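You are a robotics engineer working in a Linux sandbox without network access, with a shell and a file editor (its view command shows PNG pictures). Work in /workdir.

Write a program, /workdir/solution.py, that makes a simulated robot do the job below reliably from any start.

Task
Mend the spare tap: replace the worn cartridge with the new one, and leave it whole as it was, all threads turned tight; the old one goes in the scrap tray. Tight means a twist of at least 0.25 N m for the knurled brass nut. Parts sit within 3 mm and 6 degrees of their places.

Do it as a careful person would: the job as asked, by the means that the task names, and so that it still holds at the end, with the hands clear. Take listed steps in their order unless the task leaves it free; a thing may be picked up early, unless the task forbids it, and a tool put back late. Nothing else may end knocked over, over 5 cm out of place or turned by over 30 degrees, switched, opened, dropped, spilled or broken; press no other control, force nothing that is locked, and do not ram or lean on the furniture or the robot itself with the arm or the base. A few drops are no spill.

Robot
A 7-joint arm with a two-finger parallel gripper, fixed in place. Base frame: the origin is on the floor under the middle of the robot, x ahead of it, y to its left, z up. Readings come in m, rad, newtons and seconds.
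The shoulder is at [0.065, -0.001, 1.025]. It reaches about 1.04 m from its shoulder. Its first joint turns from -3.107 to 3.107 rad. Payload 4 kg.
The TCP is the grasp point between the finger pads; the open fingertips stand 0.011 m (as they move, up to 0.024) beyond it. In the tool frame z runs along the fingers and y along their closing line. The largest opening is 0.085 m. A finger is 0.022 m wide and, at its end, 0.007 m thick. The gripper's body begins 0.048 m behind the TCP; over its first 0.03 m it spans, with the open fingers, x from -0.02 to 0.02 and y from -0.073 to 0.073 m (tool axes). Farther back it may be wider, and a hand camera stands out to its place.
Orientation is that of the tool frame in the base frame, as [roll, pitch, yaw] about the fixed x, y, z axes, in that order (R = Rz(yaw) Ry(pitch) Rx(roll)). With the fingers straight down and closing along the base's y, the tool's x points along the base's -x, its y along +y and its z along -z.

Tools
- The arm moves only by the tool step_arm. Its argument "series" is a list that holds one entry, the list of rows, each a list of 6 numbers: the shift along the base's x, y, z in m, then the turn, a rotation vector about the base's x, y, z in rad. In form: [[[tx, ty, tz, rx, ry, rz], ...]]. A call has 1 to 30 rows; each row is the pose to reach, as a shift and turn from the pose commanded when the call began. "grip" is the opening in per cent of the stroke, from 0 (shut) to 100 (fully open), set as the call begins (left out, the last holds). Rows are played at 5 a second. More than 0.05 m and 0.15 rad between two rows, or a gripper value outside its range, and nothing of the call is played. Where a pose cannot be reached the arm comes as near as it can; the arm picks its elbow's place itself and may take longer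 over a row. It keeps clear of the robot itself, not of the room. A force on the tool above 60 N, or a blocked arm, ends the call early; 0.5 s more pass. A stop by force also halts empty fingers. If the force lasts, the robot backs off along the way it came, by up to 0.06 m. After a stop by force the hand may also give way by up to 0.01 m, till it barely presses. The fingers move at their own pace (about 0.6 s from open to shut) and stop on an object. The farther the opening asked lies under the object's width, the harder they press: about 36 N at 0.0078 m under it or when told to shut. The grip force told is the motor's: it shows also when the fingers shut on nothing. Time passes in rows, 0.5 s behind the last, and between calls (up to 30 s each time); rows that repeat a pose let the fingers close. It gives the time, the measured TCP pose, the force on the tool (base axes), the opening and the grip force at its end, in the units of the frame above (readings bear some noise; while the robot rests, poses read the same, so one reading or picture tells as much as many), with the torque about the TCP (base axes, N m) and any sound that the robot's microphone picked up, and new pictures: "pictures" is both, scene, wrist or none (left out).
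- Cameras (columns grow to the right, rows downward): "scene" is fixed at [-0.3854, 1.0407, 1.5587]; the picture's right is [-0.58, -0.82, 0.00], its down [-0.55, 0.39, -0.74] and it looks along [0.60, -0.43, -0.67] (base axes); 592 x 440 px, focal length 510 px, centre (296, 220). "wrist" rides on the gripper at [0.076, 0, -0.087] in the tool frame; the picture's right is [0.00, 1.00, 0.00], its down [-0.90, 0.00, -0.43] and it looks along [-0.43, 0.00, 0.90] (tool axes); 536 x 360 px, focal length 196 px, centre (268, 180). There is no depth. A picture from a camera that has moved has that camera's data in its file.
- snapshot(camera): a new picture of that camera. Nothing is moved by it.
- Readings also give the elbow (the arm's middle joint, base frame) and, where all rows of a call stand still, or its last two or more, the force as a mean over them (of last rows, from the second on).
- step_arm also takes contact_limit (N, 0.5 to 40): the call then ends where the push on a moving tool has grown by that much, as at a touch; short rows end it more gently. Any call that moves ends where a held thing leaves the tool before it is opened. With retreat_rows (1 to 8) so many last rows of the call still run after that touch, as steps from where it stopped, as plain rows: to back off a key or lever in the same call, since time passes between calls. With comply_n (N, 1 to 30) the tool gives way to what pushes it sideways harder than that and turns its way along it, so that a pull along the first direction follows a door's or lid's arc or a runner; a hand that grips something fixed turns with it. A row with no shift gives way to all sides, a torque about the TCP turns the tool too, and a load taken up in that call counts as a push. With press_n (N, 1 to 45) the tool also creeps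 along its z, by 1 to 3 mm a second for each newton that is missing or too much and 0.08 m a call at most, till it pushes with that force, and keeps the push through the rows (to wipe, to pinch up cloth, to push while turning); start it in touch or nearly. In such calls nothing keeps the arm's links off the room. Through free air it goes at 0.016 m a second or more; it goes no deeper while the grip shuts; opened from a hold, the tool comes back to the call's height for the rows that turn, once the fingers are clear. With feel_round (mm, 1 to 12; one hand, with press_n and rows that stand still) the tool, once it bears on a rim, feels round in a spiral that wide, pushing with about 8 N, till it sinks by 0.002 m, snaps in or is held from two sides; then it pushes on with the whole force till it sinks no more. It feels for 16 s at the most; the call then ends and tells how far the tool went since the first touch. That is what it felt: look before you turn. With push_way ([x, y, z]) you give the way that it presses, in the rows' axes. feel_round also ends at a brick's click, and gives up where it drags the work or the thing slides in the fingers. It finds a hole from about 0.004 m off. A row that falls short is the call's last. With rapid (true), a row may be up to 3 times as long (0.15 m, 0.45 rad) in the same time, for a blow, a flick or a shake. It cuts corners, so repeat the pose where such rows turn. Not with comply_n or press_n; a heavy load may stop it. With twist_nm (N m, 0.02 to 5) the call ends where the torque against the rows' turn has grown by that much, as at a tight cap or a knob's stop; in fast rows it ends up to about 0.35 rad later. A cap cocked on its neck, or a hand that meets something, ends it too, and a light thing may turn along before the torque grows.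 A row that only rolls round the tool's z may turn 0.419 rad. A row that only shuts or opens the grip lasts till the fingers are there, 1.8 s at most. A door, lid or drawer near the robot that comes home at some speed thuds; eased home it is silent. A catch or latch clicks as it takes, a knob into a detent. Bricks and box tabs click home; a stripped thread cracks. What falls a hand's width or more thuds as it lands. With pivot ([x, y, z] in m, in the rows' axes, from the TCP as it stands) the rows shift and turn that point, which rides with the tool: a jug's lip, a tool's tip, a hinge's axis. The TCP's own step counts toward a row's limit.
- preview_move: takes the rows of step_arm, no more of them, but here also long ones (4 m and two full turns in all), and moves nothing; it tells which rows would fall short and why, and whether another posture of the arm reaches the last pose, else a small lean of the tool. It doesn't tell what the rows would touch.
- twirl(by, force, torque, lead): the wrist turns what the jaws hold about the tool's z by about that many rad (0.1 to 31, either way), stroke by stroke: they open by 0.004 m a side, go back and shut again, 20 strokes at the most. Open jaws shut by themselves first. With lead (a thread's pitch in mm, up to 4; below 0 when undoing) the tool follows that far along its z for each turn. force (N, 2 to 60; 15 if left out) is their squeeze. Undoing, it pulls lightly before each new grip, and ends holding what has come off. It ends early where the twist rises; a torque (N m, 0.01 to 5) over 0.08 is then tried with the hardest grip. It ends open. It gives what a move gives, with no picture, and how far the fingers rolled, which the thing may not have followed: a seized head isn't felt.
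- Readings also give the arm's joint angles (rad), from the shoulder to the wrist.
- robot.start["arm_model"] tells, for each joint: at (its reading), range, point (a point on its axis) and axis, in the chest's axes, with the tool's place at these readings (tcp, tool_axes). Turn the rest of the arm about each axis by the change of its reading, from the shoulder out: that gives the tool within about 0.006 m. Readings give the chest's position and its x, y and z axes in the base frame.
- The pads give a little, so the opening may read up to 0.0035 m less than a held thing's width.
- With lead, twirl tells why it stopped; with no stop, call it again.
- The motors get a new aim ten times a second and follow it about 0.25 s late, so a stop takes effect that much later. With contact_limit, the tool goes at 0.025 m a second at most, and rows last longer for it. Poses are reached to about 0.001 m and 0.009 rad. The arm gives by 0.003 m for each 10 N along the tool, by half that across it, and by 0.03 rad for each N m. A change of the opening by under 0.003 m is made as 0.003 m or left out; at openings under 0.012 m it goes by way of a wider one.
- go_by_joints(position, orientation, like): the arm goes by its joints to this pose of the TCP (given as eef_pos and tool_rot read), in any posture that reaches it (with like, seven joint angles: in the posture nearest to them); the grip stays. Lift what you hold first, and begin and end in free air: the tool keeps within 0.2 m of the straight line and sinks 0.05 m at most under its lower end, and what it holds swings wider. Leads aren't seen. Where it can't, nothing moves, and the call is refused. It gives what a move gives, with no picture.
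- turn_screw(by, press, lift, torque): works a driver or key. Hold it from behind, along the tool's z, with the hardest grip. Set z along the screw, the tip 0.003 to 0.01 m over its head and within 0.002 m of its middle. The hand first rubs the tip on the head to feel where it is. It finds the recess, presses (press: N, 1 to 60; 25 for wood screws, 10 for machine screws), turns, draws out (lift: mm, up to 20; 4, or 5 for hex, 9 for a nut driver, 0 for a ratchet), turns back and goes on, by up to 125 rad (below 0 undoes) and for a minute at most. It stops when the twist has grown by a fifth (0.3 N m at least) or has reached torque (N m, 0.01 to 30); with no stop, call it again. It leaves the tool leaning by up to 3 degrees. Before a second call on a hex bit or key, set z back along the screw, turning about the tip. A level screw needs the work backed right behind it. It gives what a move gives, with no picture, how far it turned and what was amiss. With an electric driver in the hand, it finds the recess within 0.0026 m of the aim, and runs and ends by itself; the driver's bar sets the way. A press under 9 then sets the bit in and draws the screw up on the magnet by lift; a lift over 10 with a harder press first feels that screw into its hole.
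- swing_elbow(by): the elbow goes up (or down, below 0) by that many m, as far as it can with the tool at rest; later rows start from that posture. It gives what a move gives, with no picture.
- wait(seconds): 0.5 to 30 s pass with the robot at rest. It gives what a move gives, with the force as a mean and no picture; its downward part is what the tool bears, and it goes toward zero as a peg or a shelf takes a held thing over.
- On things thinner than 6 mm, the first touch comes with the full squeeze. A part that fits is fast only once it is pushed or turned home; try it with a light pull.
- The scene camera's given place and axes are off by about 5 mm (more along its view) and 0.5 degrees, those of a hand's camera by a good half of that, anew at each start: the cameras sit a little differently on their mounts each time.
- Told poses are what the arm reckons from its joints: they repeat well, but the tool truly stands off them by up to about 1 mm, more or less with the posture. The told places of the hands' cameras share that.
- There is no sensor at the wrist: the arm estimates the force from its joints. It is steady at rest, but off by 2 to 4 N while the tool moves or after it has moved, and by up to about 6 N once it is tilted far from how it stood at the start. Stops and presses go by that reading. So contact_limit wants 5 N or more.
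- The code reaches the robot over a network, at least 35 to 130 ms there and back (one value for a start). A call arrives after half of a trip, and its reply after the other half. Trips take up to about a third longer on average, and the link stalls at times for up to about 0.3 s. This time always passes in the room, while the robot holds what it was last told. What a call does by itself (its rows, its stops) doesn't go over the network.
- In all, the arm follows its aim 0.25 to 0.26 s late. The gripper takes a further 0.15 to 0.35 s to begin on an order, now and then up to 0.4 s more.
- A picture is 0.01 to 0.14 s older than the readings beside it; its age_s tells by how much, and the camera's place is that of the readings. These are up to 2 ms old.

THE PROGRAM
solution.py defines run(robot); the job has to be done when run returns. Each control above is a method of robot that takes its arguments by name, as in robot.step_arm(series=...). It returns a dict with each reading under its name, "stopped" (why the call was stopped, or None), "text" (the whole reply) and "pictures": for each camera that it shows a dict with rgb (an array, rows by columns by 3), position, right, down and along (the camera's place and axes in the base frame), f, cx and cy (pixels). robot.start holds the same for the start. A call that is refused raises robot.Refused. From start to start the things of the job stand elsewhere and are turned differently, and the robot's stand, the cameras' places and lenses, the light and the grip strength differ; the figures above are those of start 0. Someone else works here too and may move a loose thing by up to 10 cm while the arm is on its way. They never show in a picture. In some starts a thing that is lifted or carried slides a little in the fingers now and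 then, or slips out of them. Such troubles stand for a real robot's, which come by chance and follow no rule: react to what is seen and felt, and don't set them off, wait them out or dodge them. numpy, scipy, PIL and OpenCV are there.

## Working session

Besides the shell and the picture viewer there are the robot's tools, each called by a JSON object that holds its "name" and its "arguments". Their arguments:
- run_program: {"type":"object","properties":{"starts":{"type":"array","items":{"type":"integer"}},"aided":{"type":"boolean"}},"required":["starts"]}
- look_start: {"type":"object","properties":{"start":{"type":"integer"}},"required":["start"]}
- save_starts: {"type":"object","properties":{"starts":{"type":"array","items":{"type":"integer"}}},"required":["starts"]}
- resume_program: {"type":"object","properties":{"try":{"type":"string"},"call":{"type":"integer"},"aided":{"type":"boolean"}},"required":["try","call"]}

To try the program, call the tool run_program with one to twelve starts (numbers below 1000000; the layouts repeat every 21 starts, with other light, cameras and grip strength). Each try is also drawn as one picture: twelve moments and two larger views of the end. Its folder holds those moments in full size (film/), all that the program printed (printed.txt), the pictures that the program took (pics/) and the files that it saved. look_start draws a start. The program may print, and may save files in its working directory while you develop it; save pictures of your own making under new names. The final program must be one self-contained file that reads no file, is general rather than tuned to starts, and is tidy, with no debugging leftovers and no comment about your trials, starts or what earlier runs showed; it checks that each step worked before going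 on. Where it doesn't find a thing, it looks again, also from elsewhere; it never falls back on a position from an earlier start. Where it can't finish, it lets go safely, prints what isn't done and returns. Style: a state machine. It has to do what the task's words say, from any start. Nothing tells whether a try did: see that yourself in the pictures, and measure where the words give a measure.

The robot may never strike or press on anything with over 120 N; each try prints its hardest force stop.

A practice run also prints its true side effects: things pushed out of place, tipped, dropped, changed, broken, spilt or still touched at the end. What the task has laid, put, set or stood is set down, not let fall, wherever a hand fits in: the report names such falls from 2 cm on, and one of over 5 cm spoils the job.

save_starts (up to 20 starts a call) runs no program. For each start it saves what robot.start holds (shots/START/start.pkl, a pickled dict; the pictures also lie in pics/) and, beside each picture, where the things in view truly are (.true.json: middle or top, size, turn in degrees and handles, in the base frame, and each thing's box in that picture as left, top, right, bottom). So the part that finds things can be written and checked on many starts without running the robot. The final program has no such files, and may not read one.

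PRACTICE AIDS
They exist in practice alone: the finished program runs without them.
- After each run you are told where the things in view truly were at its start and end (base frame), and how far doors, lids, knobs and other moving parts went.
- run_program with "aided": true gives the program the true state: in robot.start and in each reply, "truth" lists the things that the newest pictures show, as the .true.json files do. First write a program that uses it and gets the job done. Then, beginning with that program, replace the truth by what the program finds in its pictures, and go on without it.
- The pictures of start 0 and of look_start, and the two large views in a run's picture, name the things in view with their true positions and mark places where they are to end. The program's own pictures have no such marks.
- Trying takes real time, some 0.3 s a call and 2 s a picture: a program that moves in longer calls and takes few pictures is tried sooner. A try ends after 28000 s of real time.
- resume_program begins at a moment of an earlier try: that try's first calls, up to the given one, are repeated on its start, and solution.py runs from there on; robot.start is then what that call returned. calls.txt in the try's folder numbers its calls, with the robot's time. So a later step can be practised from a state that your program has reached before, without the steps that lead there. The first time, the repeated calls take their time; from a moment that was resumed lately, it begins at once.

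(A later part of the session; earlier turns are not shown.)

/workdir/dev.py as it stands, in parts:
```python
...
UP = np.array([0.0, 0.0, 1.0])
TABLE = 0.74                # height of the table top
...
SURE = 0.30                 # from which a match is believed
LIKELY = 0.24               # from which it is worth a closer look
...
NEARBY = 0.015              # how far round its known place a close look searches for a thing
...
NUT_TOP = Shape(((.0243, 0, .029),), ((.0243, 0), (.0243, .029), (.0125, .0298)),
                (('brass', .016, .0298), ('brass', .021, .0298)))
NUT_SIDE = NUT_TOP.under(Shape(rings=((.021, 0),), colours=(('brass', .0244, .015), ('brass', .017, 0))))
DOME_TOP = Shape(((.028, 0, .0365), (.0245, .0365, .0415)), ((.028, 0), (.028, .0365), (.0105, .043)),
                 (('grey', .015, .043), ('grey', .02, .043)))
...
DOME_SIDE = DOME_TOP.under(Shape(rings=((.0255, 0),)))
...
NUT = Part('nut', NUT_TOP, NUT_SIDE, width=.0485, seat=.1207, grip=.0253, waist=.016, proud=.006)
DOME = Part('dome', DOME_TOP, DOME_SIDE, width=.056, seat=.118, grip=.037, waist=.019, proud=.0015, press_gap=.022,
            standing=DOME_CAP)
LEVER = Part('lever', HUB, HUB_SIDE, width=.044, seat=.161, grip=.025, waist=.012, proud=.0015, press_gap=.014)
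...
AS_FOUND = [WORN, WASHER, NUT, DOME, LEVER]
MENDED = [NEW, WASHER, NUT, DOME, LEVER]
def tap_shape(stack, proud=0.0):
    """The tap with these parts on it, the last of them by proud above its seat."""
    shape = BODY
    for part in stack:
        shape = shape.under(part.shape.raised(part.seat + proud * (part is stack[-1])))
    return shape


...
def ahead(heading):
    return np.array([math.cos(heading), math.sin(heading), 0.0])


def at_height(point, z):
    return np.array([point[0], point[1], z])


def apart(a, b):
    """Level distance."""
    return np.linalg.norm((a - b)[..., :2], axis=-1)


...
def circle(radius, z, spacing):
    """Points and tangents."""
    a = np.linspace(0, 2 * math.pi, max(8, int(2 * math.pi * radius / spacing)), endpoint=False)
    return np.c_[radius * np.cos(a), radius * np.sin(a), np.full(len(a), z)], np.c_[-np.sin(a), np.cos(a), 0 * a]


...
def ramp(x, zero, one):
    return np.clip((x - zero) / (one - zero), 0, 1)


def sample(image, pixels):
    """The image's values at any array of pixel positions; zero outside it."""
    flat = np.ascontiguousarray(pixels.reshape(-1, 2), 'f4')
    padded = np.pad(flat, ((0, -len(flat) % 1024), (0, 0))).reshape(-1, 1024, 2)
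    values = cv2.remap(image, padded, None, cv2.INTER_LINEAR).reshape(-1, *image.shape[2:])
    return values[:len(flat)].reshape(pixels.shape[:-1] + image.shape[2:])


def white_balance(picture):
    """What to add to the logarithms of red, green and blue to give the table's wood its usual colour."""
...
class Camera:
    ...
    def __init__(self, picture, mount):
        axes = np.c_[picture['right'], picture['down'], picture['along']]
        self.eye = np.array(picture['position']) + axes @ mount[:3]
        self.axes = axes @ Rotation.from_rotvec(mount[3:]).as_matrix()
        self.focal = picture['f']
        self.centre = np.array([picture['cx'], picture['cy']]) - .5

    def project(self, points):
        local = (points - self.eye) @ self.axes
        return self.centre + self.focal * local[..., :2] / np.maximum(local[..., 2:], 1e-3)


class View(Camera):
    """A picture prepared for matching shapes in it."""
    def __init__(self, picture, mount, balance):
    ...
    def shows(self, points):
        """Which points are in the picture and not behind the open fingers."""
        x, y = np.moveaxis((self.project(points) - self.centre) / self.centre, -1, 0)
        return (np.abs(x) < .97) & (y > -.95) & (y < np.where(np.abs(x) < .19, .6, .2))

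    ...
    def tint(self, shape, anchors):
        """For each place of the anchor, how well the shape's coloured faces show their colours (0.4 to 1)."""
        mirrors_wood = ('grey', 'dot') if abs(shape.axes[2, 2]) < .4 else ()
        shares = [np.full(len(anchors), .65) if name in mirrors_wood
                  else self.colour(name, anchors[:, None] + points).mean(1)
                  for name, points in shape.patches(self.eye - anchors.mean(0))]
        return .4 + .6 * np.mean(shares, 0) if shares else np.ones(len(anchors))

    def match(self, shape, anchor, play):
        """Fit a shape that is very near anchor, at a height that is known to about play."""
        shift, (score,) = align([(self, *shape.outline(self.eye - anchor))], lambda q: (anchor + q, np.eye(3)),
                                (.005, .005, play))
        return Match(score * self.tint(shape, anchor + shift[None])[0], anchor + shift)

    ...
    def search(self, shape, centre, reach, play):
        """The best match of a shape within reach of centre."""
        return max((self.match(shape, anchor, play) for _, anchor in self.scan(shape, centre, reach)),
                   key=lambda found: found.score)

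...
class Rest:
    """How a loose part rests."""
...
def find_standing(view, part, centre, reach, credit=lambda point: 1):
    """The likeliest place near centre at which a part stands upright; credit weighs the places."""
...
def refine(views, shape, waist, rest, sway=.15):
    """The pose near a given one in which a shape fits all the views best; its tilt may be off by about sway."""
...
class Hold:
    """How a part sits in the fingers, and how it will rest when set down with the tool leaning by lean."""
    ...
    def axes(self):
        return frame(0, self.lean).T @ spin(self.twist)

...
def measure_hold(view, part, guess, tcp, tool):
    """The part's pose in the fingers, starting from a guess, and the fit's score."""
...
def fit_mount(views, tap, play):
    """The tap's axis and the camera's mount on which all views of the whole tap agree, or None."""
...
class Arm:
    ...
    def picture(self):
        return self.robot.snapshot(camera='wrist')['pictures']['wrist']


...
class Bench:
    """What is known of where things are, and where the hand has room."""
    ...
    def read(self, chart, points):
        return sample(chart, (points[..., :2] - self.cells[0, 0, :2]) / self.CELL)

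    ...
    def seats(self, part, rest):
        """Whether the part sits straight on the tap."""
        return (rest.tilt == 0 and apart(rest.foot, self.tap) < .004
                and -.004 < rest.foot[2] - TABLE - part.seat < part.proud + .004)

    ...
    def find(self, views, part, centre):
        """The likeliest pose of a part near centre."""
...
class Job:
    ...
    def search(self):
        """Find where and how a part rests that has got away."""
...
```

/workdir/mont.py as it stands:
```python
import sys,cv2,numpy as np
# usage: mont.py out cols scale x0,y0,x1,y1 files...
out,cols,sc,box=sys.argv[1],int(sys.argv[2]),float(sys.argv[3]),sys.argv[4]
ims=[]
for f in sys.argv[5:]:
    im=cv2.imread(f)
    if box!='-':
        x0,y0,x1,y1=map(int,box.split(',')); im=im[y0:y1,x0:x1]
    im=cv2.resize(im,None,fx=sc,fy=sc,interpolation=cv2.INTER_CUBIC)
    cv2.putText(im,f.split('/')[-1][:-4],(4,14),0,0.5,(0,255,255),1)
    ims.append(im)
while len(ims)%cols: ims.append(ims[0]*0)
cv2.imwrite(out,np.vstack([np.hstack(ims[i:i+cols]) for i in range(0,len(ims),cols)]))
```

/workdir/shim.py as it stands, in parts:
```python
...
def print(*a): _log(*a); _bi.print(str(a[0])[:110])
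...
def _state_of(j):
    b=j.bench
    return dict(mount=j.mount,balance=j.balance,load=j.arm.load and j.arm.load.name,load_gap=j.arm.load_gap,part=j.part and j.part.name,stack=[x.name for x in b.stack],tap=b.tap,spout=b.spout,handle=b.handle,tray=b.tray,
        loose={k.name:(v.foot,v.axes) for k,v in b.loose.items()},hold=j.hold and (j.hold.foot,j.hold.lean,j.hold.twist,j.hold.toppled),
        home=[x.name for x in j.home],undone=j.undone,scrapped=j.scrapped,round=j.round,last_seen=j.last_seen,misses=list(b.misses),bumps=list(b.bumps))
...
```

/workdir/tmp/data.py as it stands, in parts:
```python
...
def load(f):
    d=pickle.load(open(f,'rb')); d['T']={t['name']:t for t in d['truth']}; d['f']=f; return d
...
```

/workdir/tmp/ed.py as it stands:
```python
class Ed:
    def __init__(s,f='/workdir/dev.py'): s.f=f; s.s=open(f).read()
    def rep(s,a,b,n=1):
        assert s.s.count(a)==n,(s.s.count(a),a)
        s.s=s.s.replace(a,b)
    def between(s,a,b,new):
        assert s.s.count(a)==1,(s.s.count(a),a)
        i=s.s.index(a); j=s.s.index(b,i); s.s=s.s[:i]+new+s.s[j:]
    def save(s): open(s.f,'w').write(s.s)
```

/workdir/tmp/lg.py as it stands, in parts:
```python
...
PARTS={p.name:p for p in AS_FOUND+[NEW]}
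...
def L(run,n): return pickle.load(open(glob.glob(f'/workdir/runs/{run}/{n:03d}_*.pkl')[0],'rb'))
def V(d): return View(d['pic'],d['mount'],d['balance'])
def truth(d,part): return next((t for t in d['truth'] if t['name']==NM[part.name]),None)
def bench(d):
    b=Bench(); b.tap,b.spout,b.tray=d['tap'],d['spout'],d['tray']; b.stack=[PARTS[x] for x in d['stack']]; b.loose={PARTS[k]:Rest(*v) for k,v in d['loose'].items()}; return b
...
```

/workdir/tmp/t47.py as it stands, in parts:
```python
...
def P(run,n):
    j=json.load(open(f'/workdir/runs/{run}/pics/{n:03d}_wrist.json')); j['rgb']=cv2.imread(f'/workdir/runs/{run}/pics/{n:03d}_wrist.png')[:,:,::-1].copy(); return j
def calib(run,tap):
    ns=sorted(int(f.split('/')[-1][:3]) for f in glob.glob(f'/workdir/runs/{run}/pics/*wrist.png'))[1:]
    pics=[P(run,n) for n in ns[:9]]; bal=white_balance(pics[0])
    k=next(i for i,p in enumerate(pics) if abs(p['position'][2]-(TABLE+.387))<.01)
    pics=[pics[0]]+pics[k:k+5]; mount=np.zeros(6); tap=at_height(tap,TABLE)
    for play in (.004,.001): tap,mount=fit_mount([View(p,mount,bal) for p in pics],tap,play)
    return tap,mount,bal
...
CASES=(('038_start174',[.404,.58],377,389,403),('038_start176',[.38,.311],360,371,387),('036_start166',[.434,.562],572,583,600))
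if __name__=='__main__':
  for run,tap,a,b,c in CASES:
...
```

{"name": "run_program", "arguments": {"starts": [184,185,186,187,188,189,190,191,192,193,194,195]}}

```text
start 184: the program ran to its end; ended at 662 s after 381 calls; force stops 0; side effects: none; picture: runs/040_start184/film.png
truly, at the start (base frame, m): spare tap middle [0.175, 0.517, 0.806], turned -74.0 degrees; new cartridge middle [0.017, 0.815, 0.781], turned -74.0 degrees; chrome dome middle [0.19, 0.465, 0.879], turned -74.0 degrees; tap lever middle [0.181, 0.496, 0.918], turned -74.0 degrees; scrap top [0.385, 0.359, 0.744], turned -36.0 degrees; scrap tray middle [0.385, 0.359, 0.755], turned -36.0 degrees
truly, at the end (base frame, m): spare tap middle [0.175, 0.516, 0.806], turned -74.0 degrees; chrome dome middle [0.19, 0.465, 0.879], turned -79.0 degrees; tap lever middle [0.181, 0.496, 0.918], turned -74.0 degrees; worn cartridge middle [0.385, 0.358, 0.78], turned -132.0 degrees; scrap top [0.385, 0.359, 0.744], turned -36.0 degrees; scrap tray middle [0.385, 0.359, 0.755], turned -36.0 degrees
The tap is mended.

start 185: the program ran to its end; ended at 907 s after 510 calls; force stops 0; side effects: none; picture: runs/040_start185/film.png
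truly, at the start (base frame, m): spare tap middle [0.353, 0.57, 0.806], turned -83.0 degrees; new cartridge middle [0.167, 0.865, 0.781], turned -120.0 degrees; chrome dome middle [0.36, 0.517, 0.879], turned -83.0 degrees; tap lever middle [0.356, 0.549, 0.918], turned -83.0 degrees; scrap top [0.645, 0.311, 0.744], turned -38.0 degrees
truly, at the end (base frame, m): spare tap middle [0.353, 0.57, 0.806], turned -83.0 degrees; chrome dome middle [0.36, 0.517, 0.879], turned -104.0 degrees; tap lever middle [0.356, 0.549, 0.918], turned -83.0 degrees; worn cartridge middle [0.646, 0.311, 0.78], turned -152.0 degrees; scrap top [0.645, 0.311, 0.744], turned -38.0 degrees; scrap tray middle [0.645, 0.311, 0.755], turned -38.0 degrees
FIT: the washer slipped out of the fingers
LOCATE: the dome is not where it was
The tap is mended.

start 186: the program ran to its end; ended at 862 s after 427 calls; force stops 0; side effects: none; picture: runs/040_start186/film.png
truly, at the start (base frame, m): spare tap middle [0.231, 0.613, 0.806], turned -8.0 degrees; new cartridge middle [0.073, 0.815, 0.781], turned -130.0 degrees; chrome dome middle [0.284, 0.606, 0.879], turned -8.0 degrees; tap lever middle [0.252, 0.611, 0.918], turned -8.0 degrees; scrap top [0.448, 0.338, 0.744], turned -42.0 degrees; scrap tray middle [0.448, 0.338, 0.755], turned -42.0 degrees
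truly, at the end (base frame, m): spare tap middle [0.231, 0.613, 0.806], turned -8.0 degrees; new cartridge middle [0.284, 0.606, 0.88], turned -112.0 degrees; knurled brass nut middle [0.284, 0.605, 0.875], turned 3.0 degrees; chrome dome middle [0.501, 0.46, 0.761], turned -105.0 degrees; tap lever middle [0.458, 0.566, 0.756], turned -125.0 degrees; worn cartridge middle [0.45, 0.336, 0.78], turned -111.0 degrees; scrap top [0.448, 0.338, 0.744], turned -42.0 degrees; scrap tray middle [0.448, 0.338, 0.755], turned -42.0 degrees
INSPECT: the nut does not sit straight on the tap
SEARCH: the nut is not to be seen
Not done: the nut is not home on the tap; the dome is not home on the tap; the lever is not home on the tap.

start 187: the program ran to its end; ended at 682 s after 377 calls; force stops 0; side effects: none; picture: runs/040_start187/film.png
truly, at the start (base frame, m): spare tap middle [0.381, 0.567, 0.806], turned -5.0 degrees; new cartridge middle [0.193, 0.731, 0.781], turned -88.0 degrees; chrome dome middle [0.434, 0.562, 0.879], turned -5.0 degrees; tap lever middle [0.402, 0.565, 0.918], turned -5.0 degrees; scrap top [0.583, 0.284, 0.744], turned -35.0 degrees
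truly, at the end (base frame, m): spare tap middle [0.381, 0.566, 0.806], turned -5.0 degrees; chrome dome middle [0.434, 0.562, 0.879], turned 2.0 degrees; tap lever middle [0.402, 0.565, 0.918], turned -6.0 degrees; worn cartridge middle [0.584, 0.283, 0.78], turned -108.0 degrees; scrap top [0.583, 0.284, 0.744], turned -35.0 degrees; scrap tray middle [0.583, 0.284, 0.755], turned -35.0 degrees
The tap is mended.

start 188: the program ran to its end; ended at 626 s after 346 calls; force stops 0; side effects: none; picture: runs/040_start188/film.png
truly, at the start (base frame, m): spare tap middle [0.315, 0.466, 0.806], turned -64.0 degrees; new cartridge middle [-0.038, 0.659, 0.781], turned 102.0 degrees; chrome dome middle [0.338, 0.418, 0.879], turned -64.0 degrees; tap lever middle [0.325, 0.447, 0.918], turned -64.0 degrees; scrap top [0.453, 0.18, 0.744], turned -30.0 degrees
truly, at the end (base frame, m): spare tap middle [0.315, 0.465, 0.806], turned -64.0 degrees; chrome dome middle [0.338, 0.418, 0.879], turned -65.0 degrees; tap lever middle [0.325, 0.447, 0.918], turned -65.0 degrees; worn cartridge middle [0.455, 0.179, 0.78], turned -134.0 degrees; scrap top [0.453, 0.18, 0.744], turned -30.0 degrees; scrap tray middle [0.453, 0.18, 0.755], turned -30.0 degrees
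The tap is mended.

start 189: the program ran to its end; ended at 626 s after 365 calls; force stops 0; side effects: none; picture: runs/040_start189/film.png
truly, at the start (base frame, m): spare tap middle [0.288, 0.573, 0.806], turned -65.0 degrees; new cartridge middle [0.061, 0.843, 0.781], turned -40.0 degrees; chrome dome middle [0.31, 0.524, 0.879], turned -65.0 degrees; tap lever middle [0.297, 0.553, 0.918], turned -65.0 degrees; scrap top [0.495, 0.389, 0.744], turned -66.0 degrees
truly, at the end (base frame, m): spare tap middle [0.288, 0.572, 0.806], turned -65.0 degrees; chrome dome middle [0.31, 0.524, 0.879], turned -65.0 degrees; tap lever middle [0.297, 0.553, 0.918], turned -66.0 degrees; worn cartridge middle [0.497, 0.389, 0.78], turned -138.0 degrees; scrap top [0.495, 0.389, 0.744], turned -66.0 degrees; scrap tray middle [0.495, 0.389, 0.755], turned -66.0 degrees
The tap is mended.

start 190: the program ran to its end; ended at 775 s after 410 calls; force stops 0; side effects: none; picture: runs/040_start190/film.png
truly, at the start (base frame, m): spare tap middle [0.286, 0.541, 0.806], turned -15.0 degrees; new cartridge middle [0.058, 0.686, 0.781], turned 54.0 degrees; chrome dome middle [0.338, 0.528, 0.879], turned -15.0 degrees; tap lever middle [0.307, 0.536, 0.918], turned -15.0 degrees; scrap top [0.499, 0.261, 0.744], turned -46.0 degrees
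truly, at the end (base frame, m): spare tap middle [0.287, 0.541, 0.806], turned -15.0 degrees; chrome dome middle [0.338, 0.528, 0.879], turned -14.0 degrees; tap lever middle [0.307, 0.536, 0.918], turned -15.0 degrees; worn cartridge middle [0.5, 0.261, 0.78], turned 52.0 degrees; scrap top [0.499, 0.261, 0.744], turned -46.0 degrees; scrap tray middle [0.499, 0.261, 0.755], turned -46.0 degrees
TAKE_OFF: the worn cartridge slipped out of the fingers
The tap is mended.

start 191: the program ran to its end; ended at 720 s after 411 calls; force stops 0; side effects: none; picture: runs/040_start191/film.png
truly, at the start (base frame, m): spare tap middle [0.199, 0.471, 0.806], turned 13.0 degrees; new cartridge middle [0.063, 0.63, 0.781], turned -13.0 degrees; chrome dome middle [0.251, 0.483, 0.879], turned 13.0 degrees; tap lever middle [0.219, 0.476, 0.918], turned 13.0 degrees; scrap top [0.479, 0.162, 0.744], turned -70.0 degrees; scrap tray middle [0.479, 0.162, 0.755], turned -70.0 degrees
truly, at the end (base frame, m): spare tap middle [0.199, 0.471, 0.806], turned 13.0 degrees; chrome dome middle [0.251, 0.483, 0.879], turned 14.0 degrees; tap lever middle [0.219, 0.477, 0.918], turned 12.0 degrees; worn cartridge middle [0.481, 0.162, 0.78], turned -109.0 degrees; scrap top [0.479, 0.162, 0.744], turned -70.0 degrees; scrap tray middle [0.479, 0.162, 0.755], turned -70.0 degrees
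FIT: the washer slipped out of the fingers
The tap is mended.

start 192: the program ran to its end; ended at 678 s after 373 calls; force stops 0; side effects: none; picture: runs/040_start192/film.png
truly, at the start (base frame, m): spare tap middle [0.345, 0.534, 0.806], turned -58.0 degrees; new cartridge middle [0.12, 0.813, 0.781], turned 163.0 degrees; chrome dome middle [0.373, 0.488, 0.879], turned -58.0 degrees; tap lever middle [0.356, 0.516, 0.918], turned -58.0 degrees; scrap top [0.563, 0.352, 0.744], turned -34.0 degrees
truly, at the end (base frame, m): spare tap middle [0.345, 0.533, 0.806], turned -58.0 degrees; chrome dome middle [0.373, 0.488, 0.879], turned -49.0 degrees; tap lever middle [0.356, 0.515, 0.918], turned -59.0 degrees; worn cartridge middle [0.564, 0.351, 0.78], turned -145.0 degrees; scrap top [0.563, 0.352, 0.744], turned -34.0 degrees; scrap tray middle [0.563, 0.352, 0.755], turned -34.0 degrees
The tap is mended.

start 193: the program ran to its end; ended at 690 s after 381 calls; force stops 0; side effects: none; picture: runs/040_start193/film.png
truly, at the start (base frame, m): spare tap middle [0.302, 0.501, 0.806], turned -23.0 degrees; new cartridge middle [-0.031, 0.716, 0.781], turned 135.0 degrees; chrome dome middle [0.351, 0.48, 0.879], turned -23.0 degrees; tap lever middle [0.321, 0.493, 0.918], turned -23.0 degrees; scrap top [0.403, 0.212, 0.744], turned -51.0 degrees; scrap tray middle [0.403, 0.212, 0.755], turned -51.0 degrees
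truly, at the end (base frame, m): spare tap middle [0.302, 0.501, 0.806], turned -23.0 degrees; chrome dome middle [0.351, 0.48, 0.879], turned -22.0 degrees; tap lever middle [0.322, 0.492, 0.918], turned -22.0 degrees; worn cartridge middle [0.405, 0.21, 0.78], turned -124.0 degrees; scrap top [0.403, 0.212, 0.744], turned -51.0 degrees; scrap tray middle [0.403, 0.212, 0.755], turned -51.0 degrees
The tap is mended.

start 194: the program ran to its end; ended at 692 s after 377 calls; force stops 0; side effects: none; picture: runs/040_start194/film.png
truly, at the start (base frame, m): spare tap middle [0.251, 0.44, 0.806], turned -46.0 degrees; new cartridge middle [-0.004, 0.725, 0.781], turned -22.0 degrees; chrome dome middle [0.288, 0.401, 0.879], turned -46.0 degrees; tap lever middle [0.266, 0.425, 0.918], turned -46.0 degrees; scrap top [0.443, 0.244, 0.744], turned -62.0 degrees; scrap tray middle [0.443, 0.244, 0.755], turned -62.0 degrees
truly, at the end (base frame, m): spare tap middle [0.251, 0.439, 0.806], turned -46.0 degrees; chrome dome middle [0.288, 0.401, 0.879], turned -40.0 degrees; tap lever middle [0.266, 0.424, 0.918], turned -46.0 degrees; worn cartridge middle [0.445, 0.244, 0.78], turned -148.0 degrees; scrap top [0.443, 0.244, 0.744], turned -62.0 degrees; scrap tray middle [0.443, 0.244, 0.755], turned -62.0 degrees
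The tap is mended.

start 195: the program ran to its end; ended at 665 s after 361 calls; force stops 0; side effects: none; picture: runs/040_start195/film.png
truly, at the start (base frame, m): spare tap middle [0.37, 0.621, 0.806], turned -49.0 degrees; new cartridge middle [0.044, 0.736, 0.781], turned -43.0 degrees; chrome dome middle [0.404, 0.58, 0.879], turned -49.0 degrees; tap lever middle [0.383, 0.605, 0.918], turned -49.0 degrees; scrap top [0.458, 0.314, 0.744], turned -79.0 degrees; scrap tray middle [0.458, 0.314, 0.755], turned -79.0 degrees
truly, at the end (base frame, m): spare tap middle [0.37, 0.621, 0.806], turned -49.0 degrees; chrome dome middle [0.405, 0.58, 0.879], turned -50.0 degrees; tap lever middle [0.384, 0.605, 0.918], turned -49.0 degrees; worn cartridge middle [0.459, 0.314, 0.78], turned -142.0 degrees; scrap top [0.458, 0.314, 0.744], turned -79.0 degrees; scrap tray middle [0.458, 0.314, 0.755], turned -79.0 degrees
The tap is mended.
```

```bash
cd /workdir; n=$(grep -n twirl runs/040_start186/calls.txt | tail -1 | cut -d: -f1); echo $n; ls runs/040_start186/pics | grep wrist.png | awk -F_ '$1>290 && $1<375' | tr '\n' ' '; fs=$(ls runs/040_start186/pics/*wrist.png | awk -F'[/_]' '$(NF-1)>300' | head -8); python3 mont.py tmp/o.png 4 1.3 120,40,416,300 $fs
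```

```text
301
295_wrist.png 304_wrist.png 352_wrist.png 356_wrist.png 359_wrist.png 362_wrist.png 365_wrist.png 368_wrist.png 371_wrist.png 
```

View /workdir/tmp/o.png

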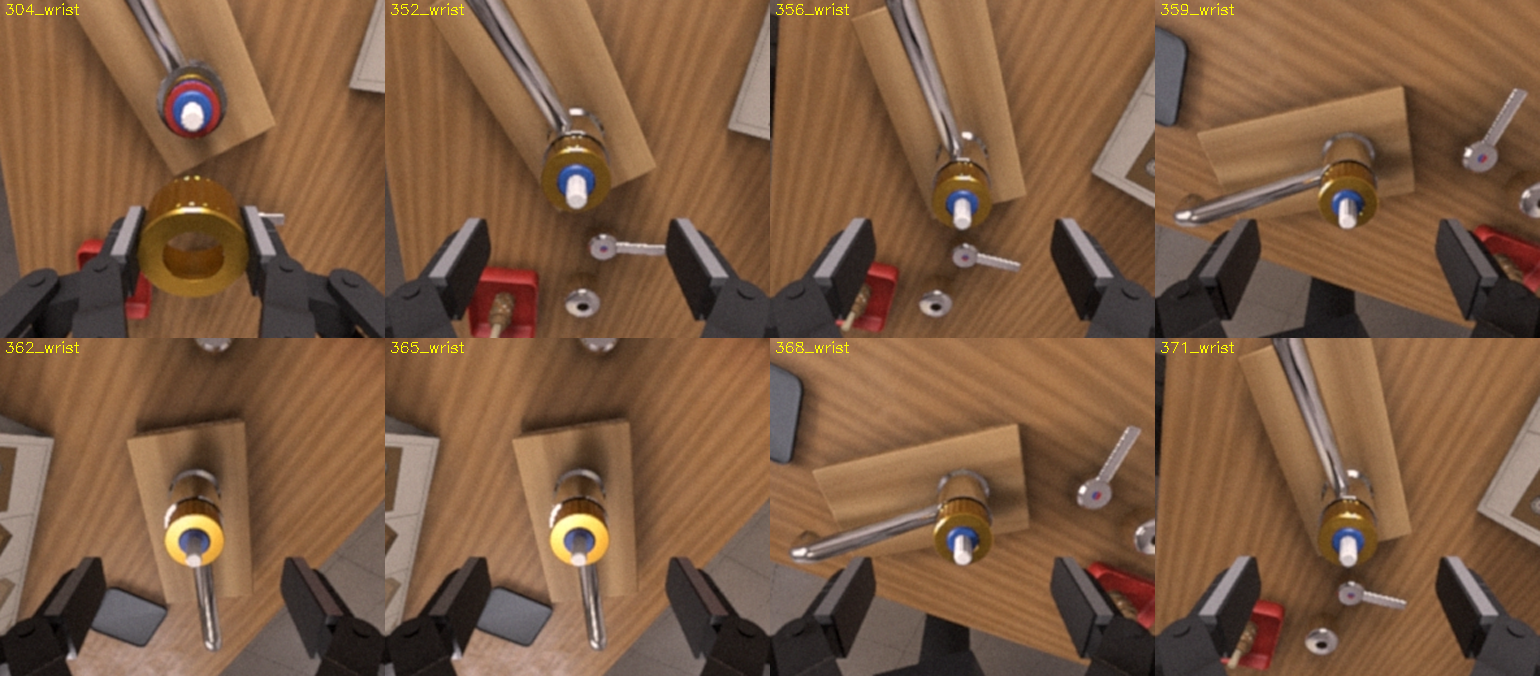

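```bash
cd /workdir/tmp; cat > t49.py <<'EOF'
from t47 import *
run='040_start186'
tap,mount,bal=calib(run,np.array([.284,.606])); print(tap,mount.round(4),bal)
v=View(P(run,352),mount,bal); st=MENDED[:3]
for by in (0,.006):
    m=v.search(tap_shape(st,by),tap,NEARBY,.001); print('tap',by,round(m.score,2),(m.point-tap).round(4),v.tint(tap_shape(st,by),m.point[None]))
m=v.search(NUT.shape,at_height(tap,TABLE+NUT.seat+.003),.005,.003); print('nut',m.score,m.point,v.tint(NUT.shape,m.point[None]))
b=Bench(); b.tap=tap; b.spout=math.radians(172); b.stack=st; b.tray=np.zeros((4,3))
for ns in ((356,359,362),(365,368,371)):
    vs=[View(P(run,n),mount,bal) for n in ns]
    r=b.find(vs,NUT,tap+(NUT.seat+.003+NUT.waist+.01)*UP); print(round(r.score,2),r.foot.round(4),r.tilt,[v.tint(NUT.whole,r.foot[None]).round(2) for v in vs])
    r=refine(vs,NUT.whole,NUT.waist,Rest(tap+NUT.seat*UP),1e-6); print(' true',round(r.score,2),r.foot.round(4))
for v in [v]+vs:
    p=tap+(NUT.seat+.0298)*UP+circle(.02,0,.02)[0]; c=sample(v.picture['rgb'].astype('f4'),v.project(p)); l=np.log(c+4)+bal; print(c.mean(0).round(),(l[:,1]-l[:,2]).round(2),(l[:,0]-l[:,1]).round(2))
EOF
python3 t49.py; cd ..; for f in runs/03[02357-9]_*/log.txt; do awk '/inspect nut/{on=1} on&&/search 0.005/{print $3; on=0}' $f; done | sort -n | tr '\n' ' '
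```

```text
[0.28318785 0.60599236 0.74      ] [ 0.      0.0014 -0.0022 -0.0054 -0.0019  0.0013] [-0.07849118  0.         -0.01767293]
tap 0 0.38 [-0.0006  0.      0.0005] [0.8017853]
tap 0.006 0.28 [-0.002   0.0013 -0.0009] [0.7783106]
nut 0.29603588876630477 [0.28220144 0.60620979 0.86210639] [0.7749798]
0.28 [0.2826 0.6053 0.8601] 0.0 [array([0.51], dtype=float32), array([0.54], dtype=float32), array([0.61], dtype=float32)]
 true 0.27 [0.2826 0.6053 0.8601]
0.29 [0.2827 0.6051 0.8601] 0.0 [array([0.6], dtype=float32), array([0.55], dtype=float32), array([0.51], dtype=float32)]
 true 0.28 [0.2827 0.6051 0.8601]
[113.  83.  40.] [0.96 0.99 1.05 1.   0.98 1.07 1.04 0.08] [0.27 0.3  0.27 0.25 0.25 0.27 0.29 0.03]
[252. 220. 124.] [0.32 0.46 0.68 0.8  0.13 1.02 0.99 0.7 ] [-0.07 -0.07  0.03  0.14  0.05  0.23  0.18  0.01]
[112.  83.  41.] [1.07 1.05 1.05 0.92 0.97 0.48 0.1  1.04] [0.28 0.26 0.26 0.24 0.28 0.18 0.02 0.28]
[119.  86.  41.] [0.54 0.95 0.99 1.01 0.95 1.07 0.99 0.1 ] [0.21 0.29 0.29 0.26 0.24 0.3  0.29 0.06]
0.31 0.35 0.38 0.4 0.4 0.41 0.44 0.44 0.46 0.46 0.47 0.48 0.49 0.49 0.5 0.51 0.52 0.52 0.53 0.54 0.54 0.55 0.58 0.59 0.59 0.6 
```

```bash
cd /workdir/tmp; cat > t50.py <<'EOF'
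from lg import *
import re,os
def sharp(f):
    g=cv2.imread(f).astype('f4').mean(2)
    def m(s):
        b=cv2.GaussianBlur(g,(0,0),s); return np.hypot(cv2.Scharr(b,-1,1,0),cv2.Scharr(b,-1,0,1))
    a,b=m(.7),m(2.5); k=b>np.percentile(b,97)
    return np.median(cv2.dilate(a,np.ones((5,5)))[k]/cv2.dilate(b,np.ones((5,5)))[k])
R=[]
for d in sorted(glob.glob('/workdir/runs/0[34]*_start*')):
    fs=sorted(glob.glob(d+'/pics/*wrist.png'))
    if len(fs)<14: continue
    s=np.median([sharp(f) for f in fs[3:8]]); sc=None
    if os.path.exists(d+'/log.txt'):
        t=open(d+'/log.txt').read(); m=re.search(r'inspect nut.*?search 0.005 (\S+)',t,re.S); sc=m and float(m[1])
    R.append((round(float(s),2),d[14:],sc))
R.sort(); print(len(R),np.percentile([r[0] for r in R],[0,5,25,50,75,100])); print(R[:8]); print([(r[0],r[2]) for r in R if r[2]]); print([r for r in R if '186' in r[1]])
EOF
python3 t50.py
```

```text
93 [2.08  2.246 2.46  2.69  2.87  3.16 ]
[(2.08, '038_start177', None), (2.1, '035_start157', 0.31), (2.14, '035_start149', None), (2.2, '035_start148', 0.35), (2.24, '040_start186', None), (2.25, '038_start179', None), (2.26, '036_start163', None), (2.26, '039_start179', 0.38)]
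[(2.1, 0.31), (2.2, 0.35), (2.26, 0.38), (2.28, 0.41), (2.29, 0.4), (2.38, 0.44), (2.43, 0.44), (2.45, 0.47), (2.46, 0.4), (2.5, 0.46), (2.64, 0.46), (2.66, 0.54), (2.68, 0.52), (2.73, 0.48), (2.74, 0.54), (2.84, 0.49), (2.86, 0.51), (2.87, 0.49), (2.87, 0.5), (2.92, 0.53), (2.92, 0.59), (2.93, 0.52), (2.94, 0.6), (3.01, 0.58), (3.05, 0.55), (3.07, 0.59)]
[(2.24, '040_start186', None)]
```

```bash
cd /workdir/tmp; cat > t51.py <<'EOF'
exec(open('t50.py').read().split('R=[]')[0])
B={}
for d in sorted(glob.glob('/workdir/runs/03[2-9]_start*')):
    if not os.path.exists(d+'/log.txt'): continue
    fs=sorted(glob.glob(d+'/pics/*wrist.png'))
    if len(fs)<14: continue
    s=np.median([sharp(f) for f in fs[3:8]]); k=0 if s<2.35 else 1 if s<2.7 else 2
    for m in re.finditer(r'find\d (\w+)(?: cartridge)? (\S+) .*err \[(.*?)\]',open(d+'/log.txt').read()):
        e=np.linalg.norm([float(x) for x in m[3].split(',')]); 
        if e<7 or e>30: B.setdefault((m[1],k),([],[]))[int(e>30)].append(float(m[2]))
for k in sorted(B):
    t,f=B[k]; print(k,'true',len(t),np.percentile(t,[0,50]).round(2) if t else '','false',len(f),np.percentile(f,[50,90,100]).round(2) if f else '')
EOF
python3 t51.py
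```

```text
('dome', 1) true 28 [0.22 0.32] false 18 [0.25 0.26 0.27]
('dome', 2) true 48 [0.37 0.44] false 19 [0.22 0.27 0.33]
('lever', 0) true 5 [0.23 0.38] false 2 [0.22 0.22 0.22]
('lever', 1) true 1 [0.44 0.44] false 1 [0.16 0.16 0.16]
('lever', 2) true 7 [0.31 0.45] false 6 [0.19 0.23 0.24]
('new', 0) true 13 [0.15 0.36] false 5 [0.1  0.11 0.11]
('new', 1) true 4 [0.28 0.29] false 4 [0.08 0.12 0.12]
('new', 2) true 24 [0.12 0.36] false 10 [0.11 0.12 0.12]
('nut', 0) true 48 [0.24 0.29] false 16 [0.1  0.13 0.16]
('nut', 1) true 12 [0.34 0.37] false 9 [0.13 0.14 0.15]
('nut', 2) true 22 [0.3  0.38] false 13 [0.11 0.16 0.17]
('washer', 0) true 2 [0.32 0.38] false 7 [0.15 0.18 0.22]
('washer', 1) true 4 [0.33 0.42] false 3 [0.12 0.17 0.18]
('washer', 2) true 21 [0.31 0.38] false 20 [0.17 0.41 0.45]
('worn', 0) true 3 [0.28 0.29] false 15 [0.15 0.19 0.21]
('worn', 1) true 5 [0.27 0.36] false 10 [0.08 0.19 0.24]
('worn', 2) true 4 [0.16 0.31] false 6 [0.12 0.16 0.17]
```

```bash
cd /workdir/tmp; nproc; cat > t52.py <<'EOF'
exec(open('t50.py').read().split('R=[]')[0])
D=[]
for d in sorted(glob.glob('/workdir/runs/03[2-9]_start*')):
    if not os.path.exists(d+'/log.txt'): continue
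    fs=sorted(glob.glob(d+'/pics/*wrist.png'))
    if len(fs)<14: continue
    s=np.median([sharp(f) for f in fs[3:8]]); run=d[14:]
    txt=open(d+'/log.txt').read()
    for blk in re.split(r'\n(?=\[)',txt):
        m=re.match(r'\[\S+\] search (.*?) \(pic (\d+)\)',blk)
        if not m: continue
        n=int(m[2]); 
        for f in re.finditer(r'find(\d) .*? (\S+) \[(.*?)\] tapframe.*?(err \[(.*?)\]|$)',blk,re.M):
            while True:
                x=L(run,n)
                if apart(x['pos'],x['round'][0][0])<.03 and x['pos'][2]>1.03: n+=6
                else: break
            e=np.linalg.norm([float(q) for q in f[5].split(',')]) if f[5] else 999
            D.append(dict(run=run,s=s,part=m[1],n=n,score=float(f[2]),c=np.array([float(q) for q in f[3].split(',')]),e=e)); n+=3
pickle.dump(D,open('finds.pkl','wb')); print(len(D))
import collections; print(collections.Counter((x['part'],x['s']<2.5,x['e']<7) for x in D))
EOF
python3 t52.py
cat > t53.py <<'EOF'
from lg import *
import dev
from multiprocessing import Pool
cv2.setNumThreads(1)
D=pickle.load(open('finds.pkl','rb'))
def setwhole(p,sh): object.__setattr__(p,'whole',sh)
def one(a):
    x,var=a; part=PARTS[x['part']]
    setwhole(NUT,replace(NUT_SIDE,colours=NUT_TOP.colours+NUT_SIDE.colours) if 'c' in var else NUT_SIDE)
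    setwhole(DOME,replace(DOME_SIDE,colours=DOME_TOP.colours) if 'c' in var else DOME_SIDE)
    ds=[L(x['run'],x['n']+k) for k in range(3)]
    if 'u' in var:
        for d in ds:
            f=d['pic']['rgb'].astype('f4'); k=np.clip((2.9-x['s'])*2.2,0,2)
            d['pic']['rgb']=np.clip(f+k*(cv2.GaussianBlur(f,(0,0),.6)-cv2.GaussianBlur(f,(0,0),1.6)),0,255)
    vs=[V(d) for d in ds]; b=bench(ds[0]); vs=[v for v in vs if v.shows(x['c'])] or vs
    r=b.find(vs,part,x['c']); t=next((t for t in (truth(d,part) for d in ds) if t),None)
    c=r.foot+r.axes@([.032,0,.0165] if part is LEVER else [0,0,part.height/2])
    return r.score,(np.linalg.norm(c-t['centre'])*1000 if t else 999),(abs(math.degrees(r.tilt)-t['tilt']) if t else 999)
def table(X,variants):
    with Pool(4) as p: R={v:p.map(one,[(x,v) for x in X],1) for v in variants}
    for name in sorted({x['part'] for x in X}):
        for v in variants:
            t=np.array([r for x,r in zip(X,R[v]) if x['part']==name and x['e']<7]); f=np.array([r[0] for x,r in zip(X,R[v]) if x['part']==name and x['e']>30 and r[1]>30])
            print(name,v,'true',len(t),*((np.percentile(t[:,0],[0,20,50]).round(2),'err',np.median(t[:,1]).round(1),'badtilt',int((t[:,2]>15).sum())) if len(t) else ()),'false',len(f),np.percentile(f,[50,90,100]).round(2) if len(f) else '')
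if __name__=='__main__':
    table([x for x in D if x['part'] in ('nut','dome') and (x['e']<7 or x['e']>30)][::2],['-','c'])
EOF
time python3 t53.py
```

```text
2
475
Counter({('dome', np.False_, np.True_): 55, ('nut', np.True_, np.True_): 50, ('dome', np.False_, np.False_): 37, ('nut', np.False_, np.True_): 32, ('new cartridge', np.False_, np.False_): 30, ('nut', np.True_, np.False_): 27, ('new cartridge', np.False_, np.True_): 24, ('nut', np.False_, np.False_): 23, ('washer', np.False_, np.True_): 23, ('dome', np.True_, np.False_): 23, ('washer', np.False_, np.False_): 22, ('dome', np.True_, np.True_): 21, ('worn cartridge', np.True_, np.False_): 18, ('new cartridge', np.True_, np.True_): 17, ('worn cartridge', np.False_, np.False_): 16, ('lever', np.False_, np.False_): 10, ('washer', np.True_, np.False_): 9, ('new cartridge', np.True_, np.False_): 8, ('lever', np.False_, np.True_): 8, ('worn cartridge', np.False_, np.True_): 6, ('lever', np.True_, np.True_): 5, ('washer', np.True_, np.True_): 4, ('lever', np.True_, np.False_): 4, ('worn cartridge', np.True_, np.True_): 3})
Still running in the background as job /tmp/bash_jobs.1000/b1aa23a87f11 (pid 11565).
```

```bash
tail -4 /tmp/bash_jobs.1000/b1aa23a87f11/stdout; cat /tmp/bash_jobs.1000/b1aa23a87f11/stderr | tail -4
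```

```text
dome - true 35 [0.22 0.33 0.41] err 1.2 badtilt 5 false 21 [0.26 0.28 0.29]
dome c true 35 [0.2  0.24 0.39] err 1.6 badtilt 13 false 21 [0.23 0.25 0.25]
nut - true 40 [0.25 0.28 0.31] err 1.2 badtilt 0 false 18 [0.1  0.14 0.17]
nut c true 40 [0.22 0.24 0.3 ] err 1.2 badtilt 0 false 18 [0.09 0.13 0.16]

real	16m52.280s
user	32m38.975s
sys	0m7.095s
```

```bash
cd /workdir/tmp; cat > t54.py <<'EOF'
from t53 import *
if __name__=='__main__':
    S=[x for x in D if x['s']<2.5 and (x['e']<7 or x['e']>30)]
    X=[x for x in S if x['part']=='dome'][::2]+[x for x in S if x['part']=='nut' and x['s']<2.3][::7]+[x for x in S if x['part']=='washer']
    print(len(X)); table(X,['-','u'])
EOF
sed -i 's/Pool(4)/Pool(2)/' t53.py; time OMP_NUM_THREADS=1 OPENBLAS_NUM_THREADS=1 python3 t54.py
```

```text
40
dome - true 8 [0.22 0.23 0.26] err 5.6 badtilt 4 false 8 [0.26 0.28 0.29]
dome u true 8 [0.25 0.26 0.29] err 5.2 badtilt 4 false 8 [0.3  0.31 0.32]
nut - true 7 [0.25 0.26 0.27] err 1.0 badtilt 0 false 3 [0.11 0.13 0.13]
nut u true 7 [0.32 0.33 0.35] err 0.6 badtilt 0 false 3 [0.16 0.17 0.17]
washer - true 4 [0.32 0.32 0.38] err 1.5 badtilt 1 false 9 [0.11 0.18 0.22]
washer u true 4 [0.37 0.44 0.51] err 1.3 badtilt 1 false 9 [0.14 0.18 0.23]
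real	5m16.838s
user	10m11.732s
sys	0m5.395s
```

```bash
cd /workdir/tmp; cat > e55.py <<'EOF'
from ed import Ed
e=Ed()
e.rep('''@dataclass
class Match:''','''def softness(picture):
    """How much sharpening a camera needs, judged by the steepness of the strongest edges in a picture."""
    grey = picture['rgb'].astype('f4').mean(2)
    fine, coarse = (cv2.dilate(np.hypot(*np.gradient(cv2.GaussianBlur(grey, (0, 0), blur))), np.ones((5, 5)))
                    for blur in (.7, 2.5))
    strong = coarse > np.percentile(coarse, 95)
    return 2 * float(ramp(np.median(fine[strong] / coarse[strong]), 2.9, 2.0))


@dataclass
class Match:''')
e.rep('''    def __init__(self, picture, mount, balance):
        super().__init__(picture, mount)
        self.picture = picture
        rgb = cv2.GaussianBlur(picture['rgb'].astype('f4'), (0, 0), .7)
''','''    def __init__(self, picture, mount, balance, sharpening=0.0):
        super().__init__(picture, mount)
        self.picture = picture
        raw = picture['rgb'].astype('f4')
        detail = cv2.GaussianBlur(raw, (0, 0), .6) - cv2.GaussianBlur(raw, (0, 0), 1.6)
        rgb = cv2.GaussianBlur(np.clip(raw + sharpening * detail, 0, 255), (0, 0), .7)
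''')
e.rep('''        self.balance = None         # and of its colours
''','''        self.retouch = None         # and of its colours and sharpness
''')
e.rep('''        if self.balance is None:
            self.balance = white_balance(picture)
        return View(picture, self.mount, self.balance)
''','''        if self.retouch is None:
            self.retouch = white_balance(picture), softness(picture)
        return View(picture, self.mount, *self.retouch)
''')
e.rep("views = [View(picture, self.mount, self.balance) for picture in pictures]","views = [View(picture, self.mount, *self.retouch) for picture in pictures]")
e.rep("return rest.foot if rest.score > SURE and bench.seats(part, rest) else None","return rest.foot if rest.score > LIKELY and bench.seats(part, rest) else None")
e.rep("if self.vain_searches > 2:","if self.vain_searches > 3:")
e.save()
EOF
python3 e55.py; sed -i 's/balance=j.balance,/balance=j.retouch and j.retouch[0],sharpening=j.retouch and j.retouch[1],/' ../shim.py
cat > t55.py <<'EOF'
exec(open('t50.py').read().split('R=[]')[0])
import dev
def raw(f):
    grey=cv2.imread(f).astype('f4').mean(2)
    fine, coarse = (cv2.dilate(np.hypot(*np.gradient(cv2.GaussianBlur(grey, (0, 0), blur))), np.ones((5, 5))) for blur in (.7, 2.5))
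    k=coarse>np.percentile(coarse,95); return np.median(fine[k]/coarse[k])
R=[]
for d in sorted(glob.glob('/workdir/runs/0[34]*_start*')):
    fs=sorted(glob.glob(d+'/pics/*wrist.png'))
    if len(fs)<14: continue
    R.append((np.median([sharp(f) for f in fs[3:8]]),raw(fs[1]),raw(fs[0])))
R=np.array(R); print(np.corrcoef(R.T)[0]); 
for k in (1,2): c=np.polyfit(R[:,0],R[:,k],1); print(np.polyval(c,[2.0,2.9]),np.std(R[:,k]-np.polyval(c,R[:,0])))
EOF
python3 t55.py
```

```text
[1.         0.99484151 0.98284556]
[2.02272372 3.04792218] 0.031523690708957615
[1.98082403 3.0186042 ] 0.058724631739432244
```

```bash
cd /workdir/tmp; sed -i 's/coarse\[strong\]), 2.9, 2.0))/coarse[strong]), 3.0, 2.0))/' ../dev.py; cat > t56.py <<'EOF'
from lg import *
from multiprocessing import Pool
cv2.setNumThreads(1)
def one(run):
    first=L(run,1); bal=first['balance'] if first['balance'] is not None else white_balance(first['pic']); k=softness(first['pic'])
    if k<.9: return None
    fs=sorted(glob.glob(f'/workdir/runs/{run}/*.pkl')); cal=[pickle.load(open(f,'rb')) for f in fs if 'calibrate' in f][:5]
    t=next(t for d in cal for t in d['truth'] if t['name']=='chrome dome'); out=[]
    for sh in (0,k):
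        o={}; v=View(first['pic'],np.zeros(6),bal,sh); m=v.search(tap_shape(AS_FOUND),at_height(v.eye,TABLE),.35,.003); o['far']=m.score
        tap=at_height(m.point,TABLE); mount=np.zeros(6)
        for play in (.004,.001): tap,mount=fit_mount([View(d['pic'],mount,bal,sh) for d in [first]+cal],tap,play)
        o['calerr']=apart(tap,np.array(t['centre']))*1000
        for f in fs:
            st=f.split('/')[-1].split('_')[1]
            if st not in('inspect','locate','fit'): continue
            d=pickle.load(open(f,'rb')); part=PARTS[d['part']]; v=View(d['pic'],mount,bal,sh); tt=truth(d,part)
            if not tt or tt['tilt']>3: continue
            c=np.array(tt['centre'])+(.032*ahead(math.radians(tt['yaw'])) if part is LEVER else 0); c=at_height(c,tt['foot_top_z'][0])
            if st=='fit':
                h,s=measure_hold(v,part,Hold(*d['hold']),d['pos'],d['tool']); p=d['pos']+d['tool']@h.foot
            elif st=='locate':
                if apart(d['loose'][part.name][0],c)>.01: continue
                r=find_standing(v,part,d['loose'][part.name][0],NEARBY); s,p=r.score,r.foot
            else:
                r=v.search(part.shape,at_height(d['tap'],TABLE+part.seat+part.proud/2),.005,.003); s,p=r.score,r.point
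            o[st,part.name]=(s,apart(p,c)*1000,abs(p[2]-c[2])*1000)
        out.append(o)
    return out
runs=[d[14:-8] for d in sorted(glob.glob('/workdir/runs/03[2-9]_start*/log.txt'))]
with Pool(2) as p: R=[r for r in p.map(one,runs,1) if r]
print(len(R))
for key in sorted({k for r in R for k in r[0]},key=str):
    a,b=(np.array([r[i][key] for r in R if key in r[0] and key in r[1]]).reshape(-1,3 if isinstance(key,tuple) else 1) for i in (0,1))
    print(key,len(a),*[f"| min {x[:,0].min():.2f} mean {np.round(x.mean(0),2)} max {np.round(x.max(0)[-2:],1)}" for x in (a,b)])
EOF
time OMP_NUM_THREADS=1 OPENBLAS_NUM_THREADS=1 python3 t56.py
```

```text
10
('fit', 'dome') 8 | min 0.45 mean [0.48 0.71 0.67] max [1.1 1.3] | min 0.49 mean [0.53 0.68 0.61] max [1.1 1.3]
('fit', 'lever') 8 | min 0.44 mean [0.47 0.63 0.98] max [1.2 2.3] | min 0.47 mean [0.5  0.65 1.13] max [1.3 2.2]
('fit', 'new cartridge') 8 | min 0.51 mean [0.54 0.63 0.7 ] max [1.  1.5] | min 0.55 mean [0.58 0.61 0.67] max [1.  1.3]
('fit', 'nut') 8 | min 0.43 mean [0.47 0.63 0.67] max [1.2 1.4] | min 0.47 mean [0.52 0.66 0.76] max [1.3 1.4]
('fit', 'washer') 8 | min 0.44 mean [0.46 0.97 1.54] max [1.5 2.4] | min 0.47 mean [0.5  0.98 2.03] max [1.6 4.4]
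('inspect', 'dome') 8 | min 0.38 mean [0.41 1.47 2.21] max [3.3 4.3] | min 0.43 mean [0.45 1.29 1.94] max [2.5 3.5]
('inspect', 'lever') 8 | min 0.38 mean [0.44 0.75 0.61] max [1.5 1.2] | min 0.42 mean [0.47 0.75 0.67] max [1.5 1.3]
('inspect', 'new cartridge') 8 | min 0.37 mean [0.4  0.93 0.61] max [1.8 1.4] | min 0.42 mean [0.45 0.93 0.54] max [1.7 1.3]
('inspect', 'nut') 8 | min 0.29 mean [0.4  0.98 0.66] max [1.8 1.2] | min 0.44 mean [0.51 0.73 0.72] max [1.4 1.6]
('inspect', 'washer') 8 | min 0.36 mean [0.44 0.81 0.73] max [1.2 1.1] | min 0.40 mean [0.48 0.78 0.62] max [1.1 1.1]
('locate', 'dome') 8 | min 0.40 mean [0.49 0.96 0.74] max [2.  1.3] | min 0.44 mean [0.53 0.92 0.64] max [1.4 1.3]
('locate', 'lever') 8 | min 0.37 mean [0.43 0.75 0.26] max [1.3 0.6] | min 0.41 mean [0.45 0.74 0.21] max [1.3 0.5]
('locate', 'new cartridge') 8 | min 0.34 mean [0.43 1.1  0.73] max [1.5 1.7] | min 0.39 mean [0.47 1.12 0.73] max [1.6 1.8]
('locate', 'nut') 8 | min 0.53 mean [0.59 0.84 0.54] max [1.5 1. ] | min 0.57 mean [0.64 0.84 0.5 ] max [1.4 0.9]
('locate', 'washer') 8 | min 0.57 mean [0.61 0.94 0.37] max [1.8 0.7] | min 0.62 mean [0.66 0.91 0.43] max [1.8 0.8]
calerr 10 | min 0.24 mean [0.68] max [1.1] | min 0.23 mean [0.67] max [1.1]
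far 10 | min 0.23 mean [0.33] max [0.4] | min 0.28 mean [0.4] max [0.5]
real	1m32.638s
user	2m54.738s
sys	0m3.585s
```

```bash
cd /workdir/tmp; sed -e 's/abs(p\[2\]-c\[2\])\*1000/(p[2]-c[2])*1000/' -e 's/if k<.9: return None/pass/' -e '/^for key in sorted/,$d' -e "s/if st not in('inspect','locate','fit'): continue/if not f.endswith(('inspect_dome.pkl','fit_washer.pkl')): continue/" t56.py > t57.py; cat >> t57.py <<'EOF'
for key in (('fit','washer'),('inspect','dome')):
    for i in (0,1): print(key,i,sorted(round(float(r[i][key][2]),1) for r in R if key in r[i]))
EOF
time OMP_NUM_THREADS=1 OPENBLAS_NUM_THREADS=1 python3 t57.py
```

```text
33
('fit', 'washer') 0 [-4.5, -2.1, -1.6, -1.5, -0.9, -0.9, -0.9, -0.8, -0.8, -0.6, -0.5, -0.2, -0.2, 0.2, 0.3, 0.4, 0.4, 0.7, 0.7, 0.7, 1.3, 1.6, 1.6, 2.4, 2.4, 2.9]
('fit', 'washer') 1 [-4.5, -4.4, -4.2, -2.6, -0.9, -0.8, -0.8, -0.6, -0.5, -0.4, -0.2, -0.2, 0.0, 0.1, 0.2, 0.3, 0.4, 0.4, 0.6, 0.7, 0.7, 1.6, 1.7, 2.2, 2.4, 2.9]
('inspect', 'dome') 0 [-4.3, -3.1, -2.6, -2.5, -2.0, -2.0, -1.9, -1.9, -1.8, -1.8, -1.8, -1.5, -1.5, -1.4, -1.4, -1.3, -1.2, -1.2, -1.1, -0.8, -0.7, -0.6, -0.4, 0.2, 0.5, 0.7]
('inspect', 'dome') 1 [-3.5, -2.9, -2.6, -2.4, -2.0, -1.9, -1.9, -1.9, -1.8, -1.7, -1.5, -1.5, -1.4, -1.4, -1.3, -1.3, -1.1, -1.1, -1.1, -0.8, -0.7, -0.6, -0.4, 0.2, 0.4, 0.6]
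real	4m5.811s
user	7m45.161s
sys	0m9.027s
```

```bash
cd /workdir; sed -i "s/def V(d): return View(d\['pic'\],d\['mount'\],d\['balance'\])/def V(d): return View(d['pic'],d['mount'],d['balance'],d.get('sharpening') or 0)/" tmp/lg.py; python3 tmp/unused.py; awk 'length>120' dev.py; cp dev.py dev_v6g.py; cp dev.py solution.py
```

```text
never loaded: ['_']
undefined: set()
```

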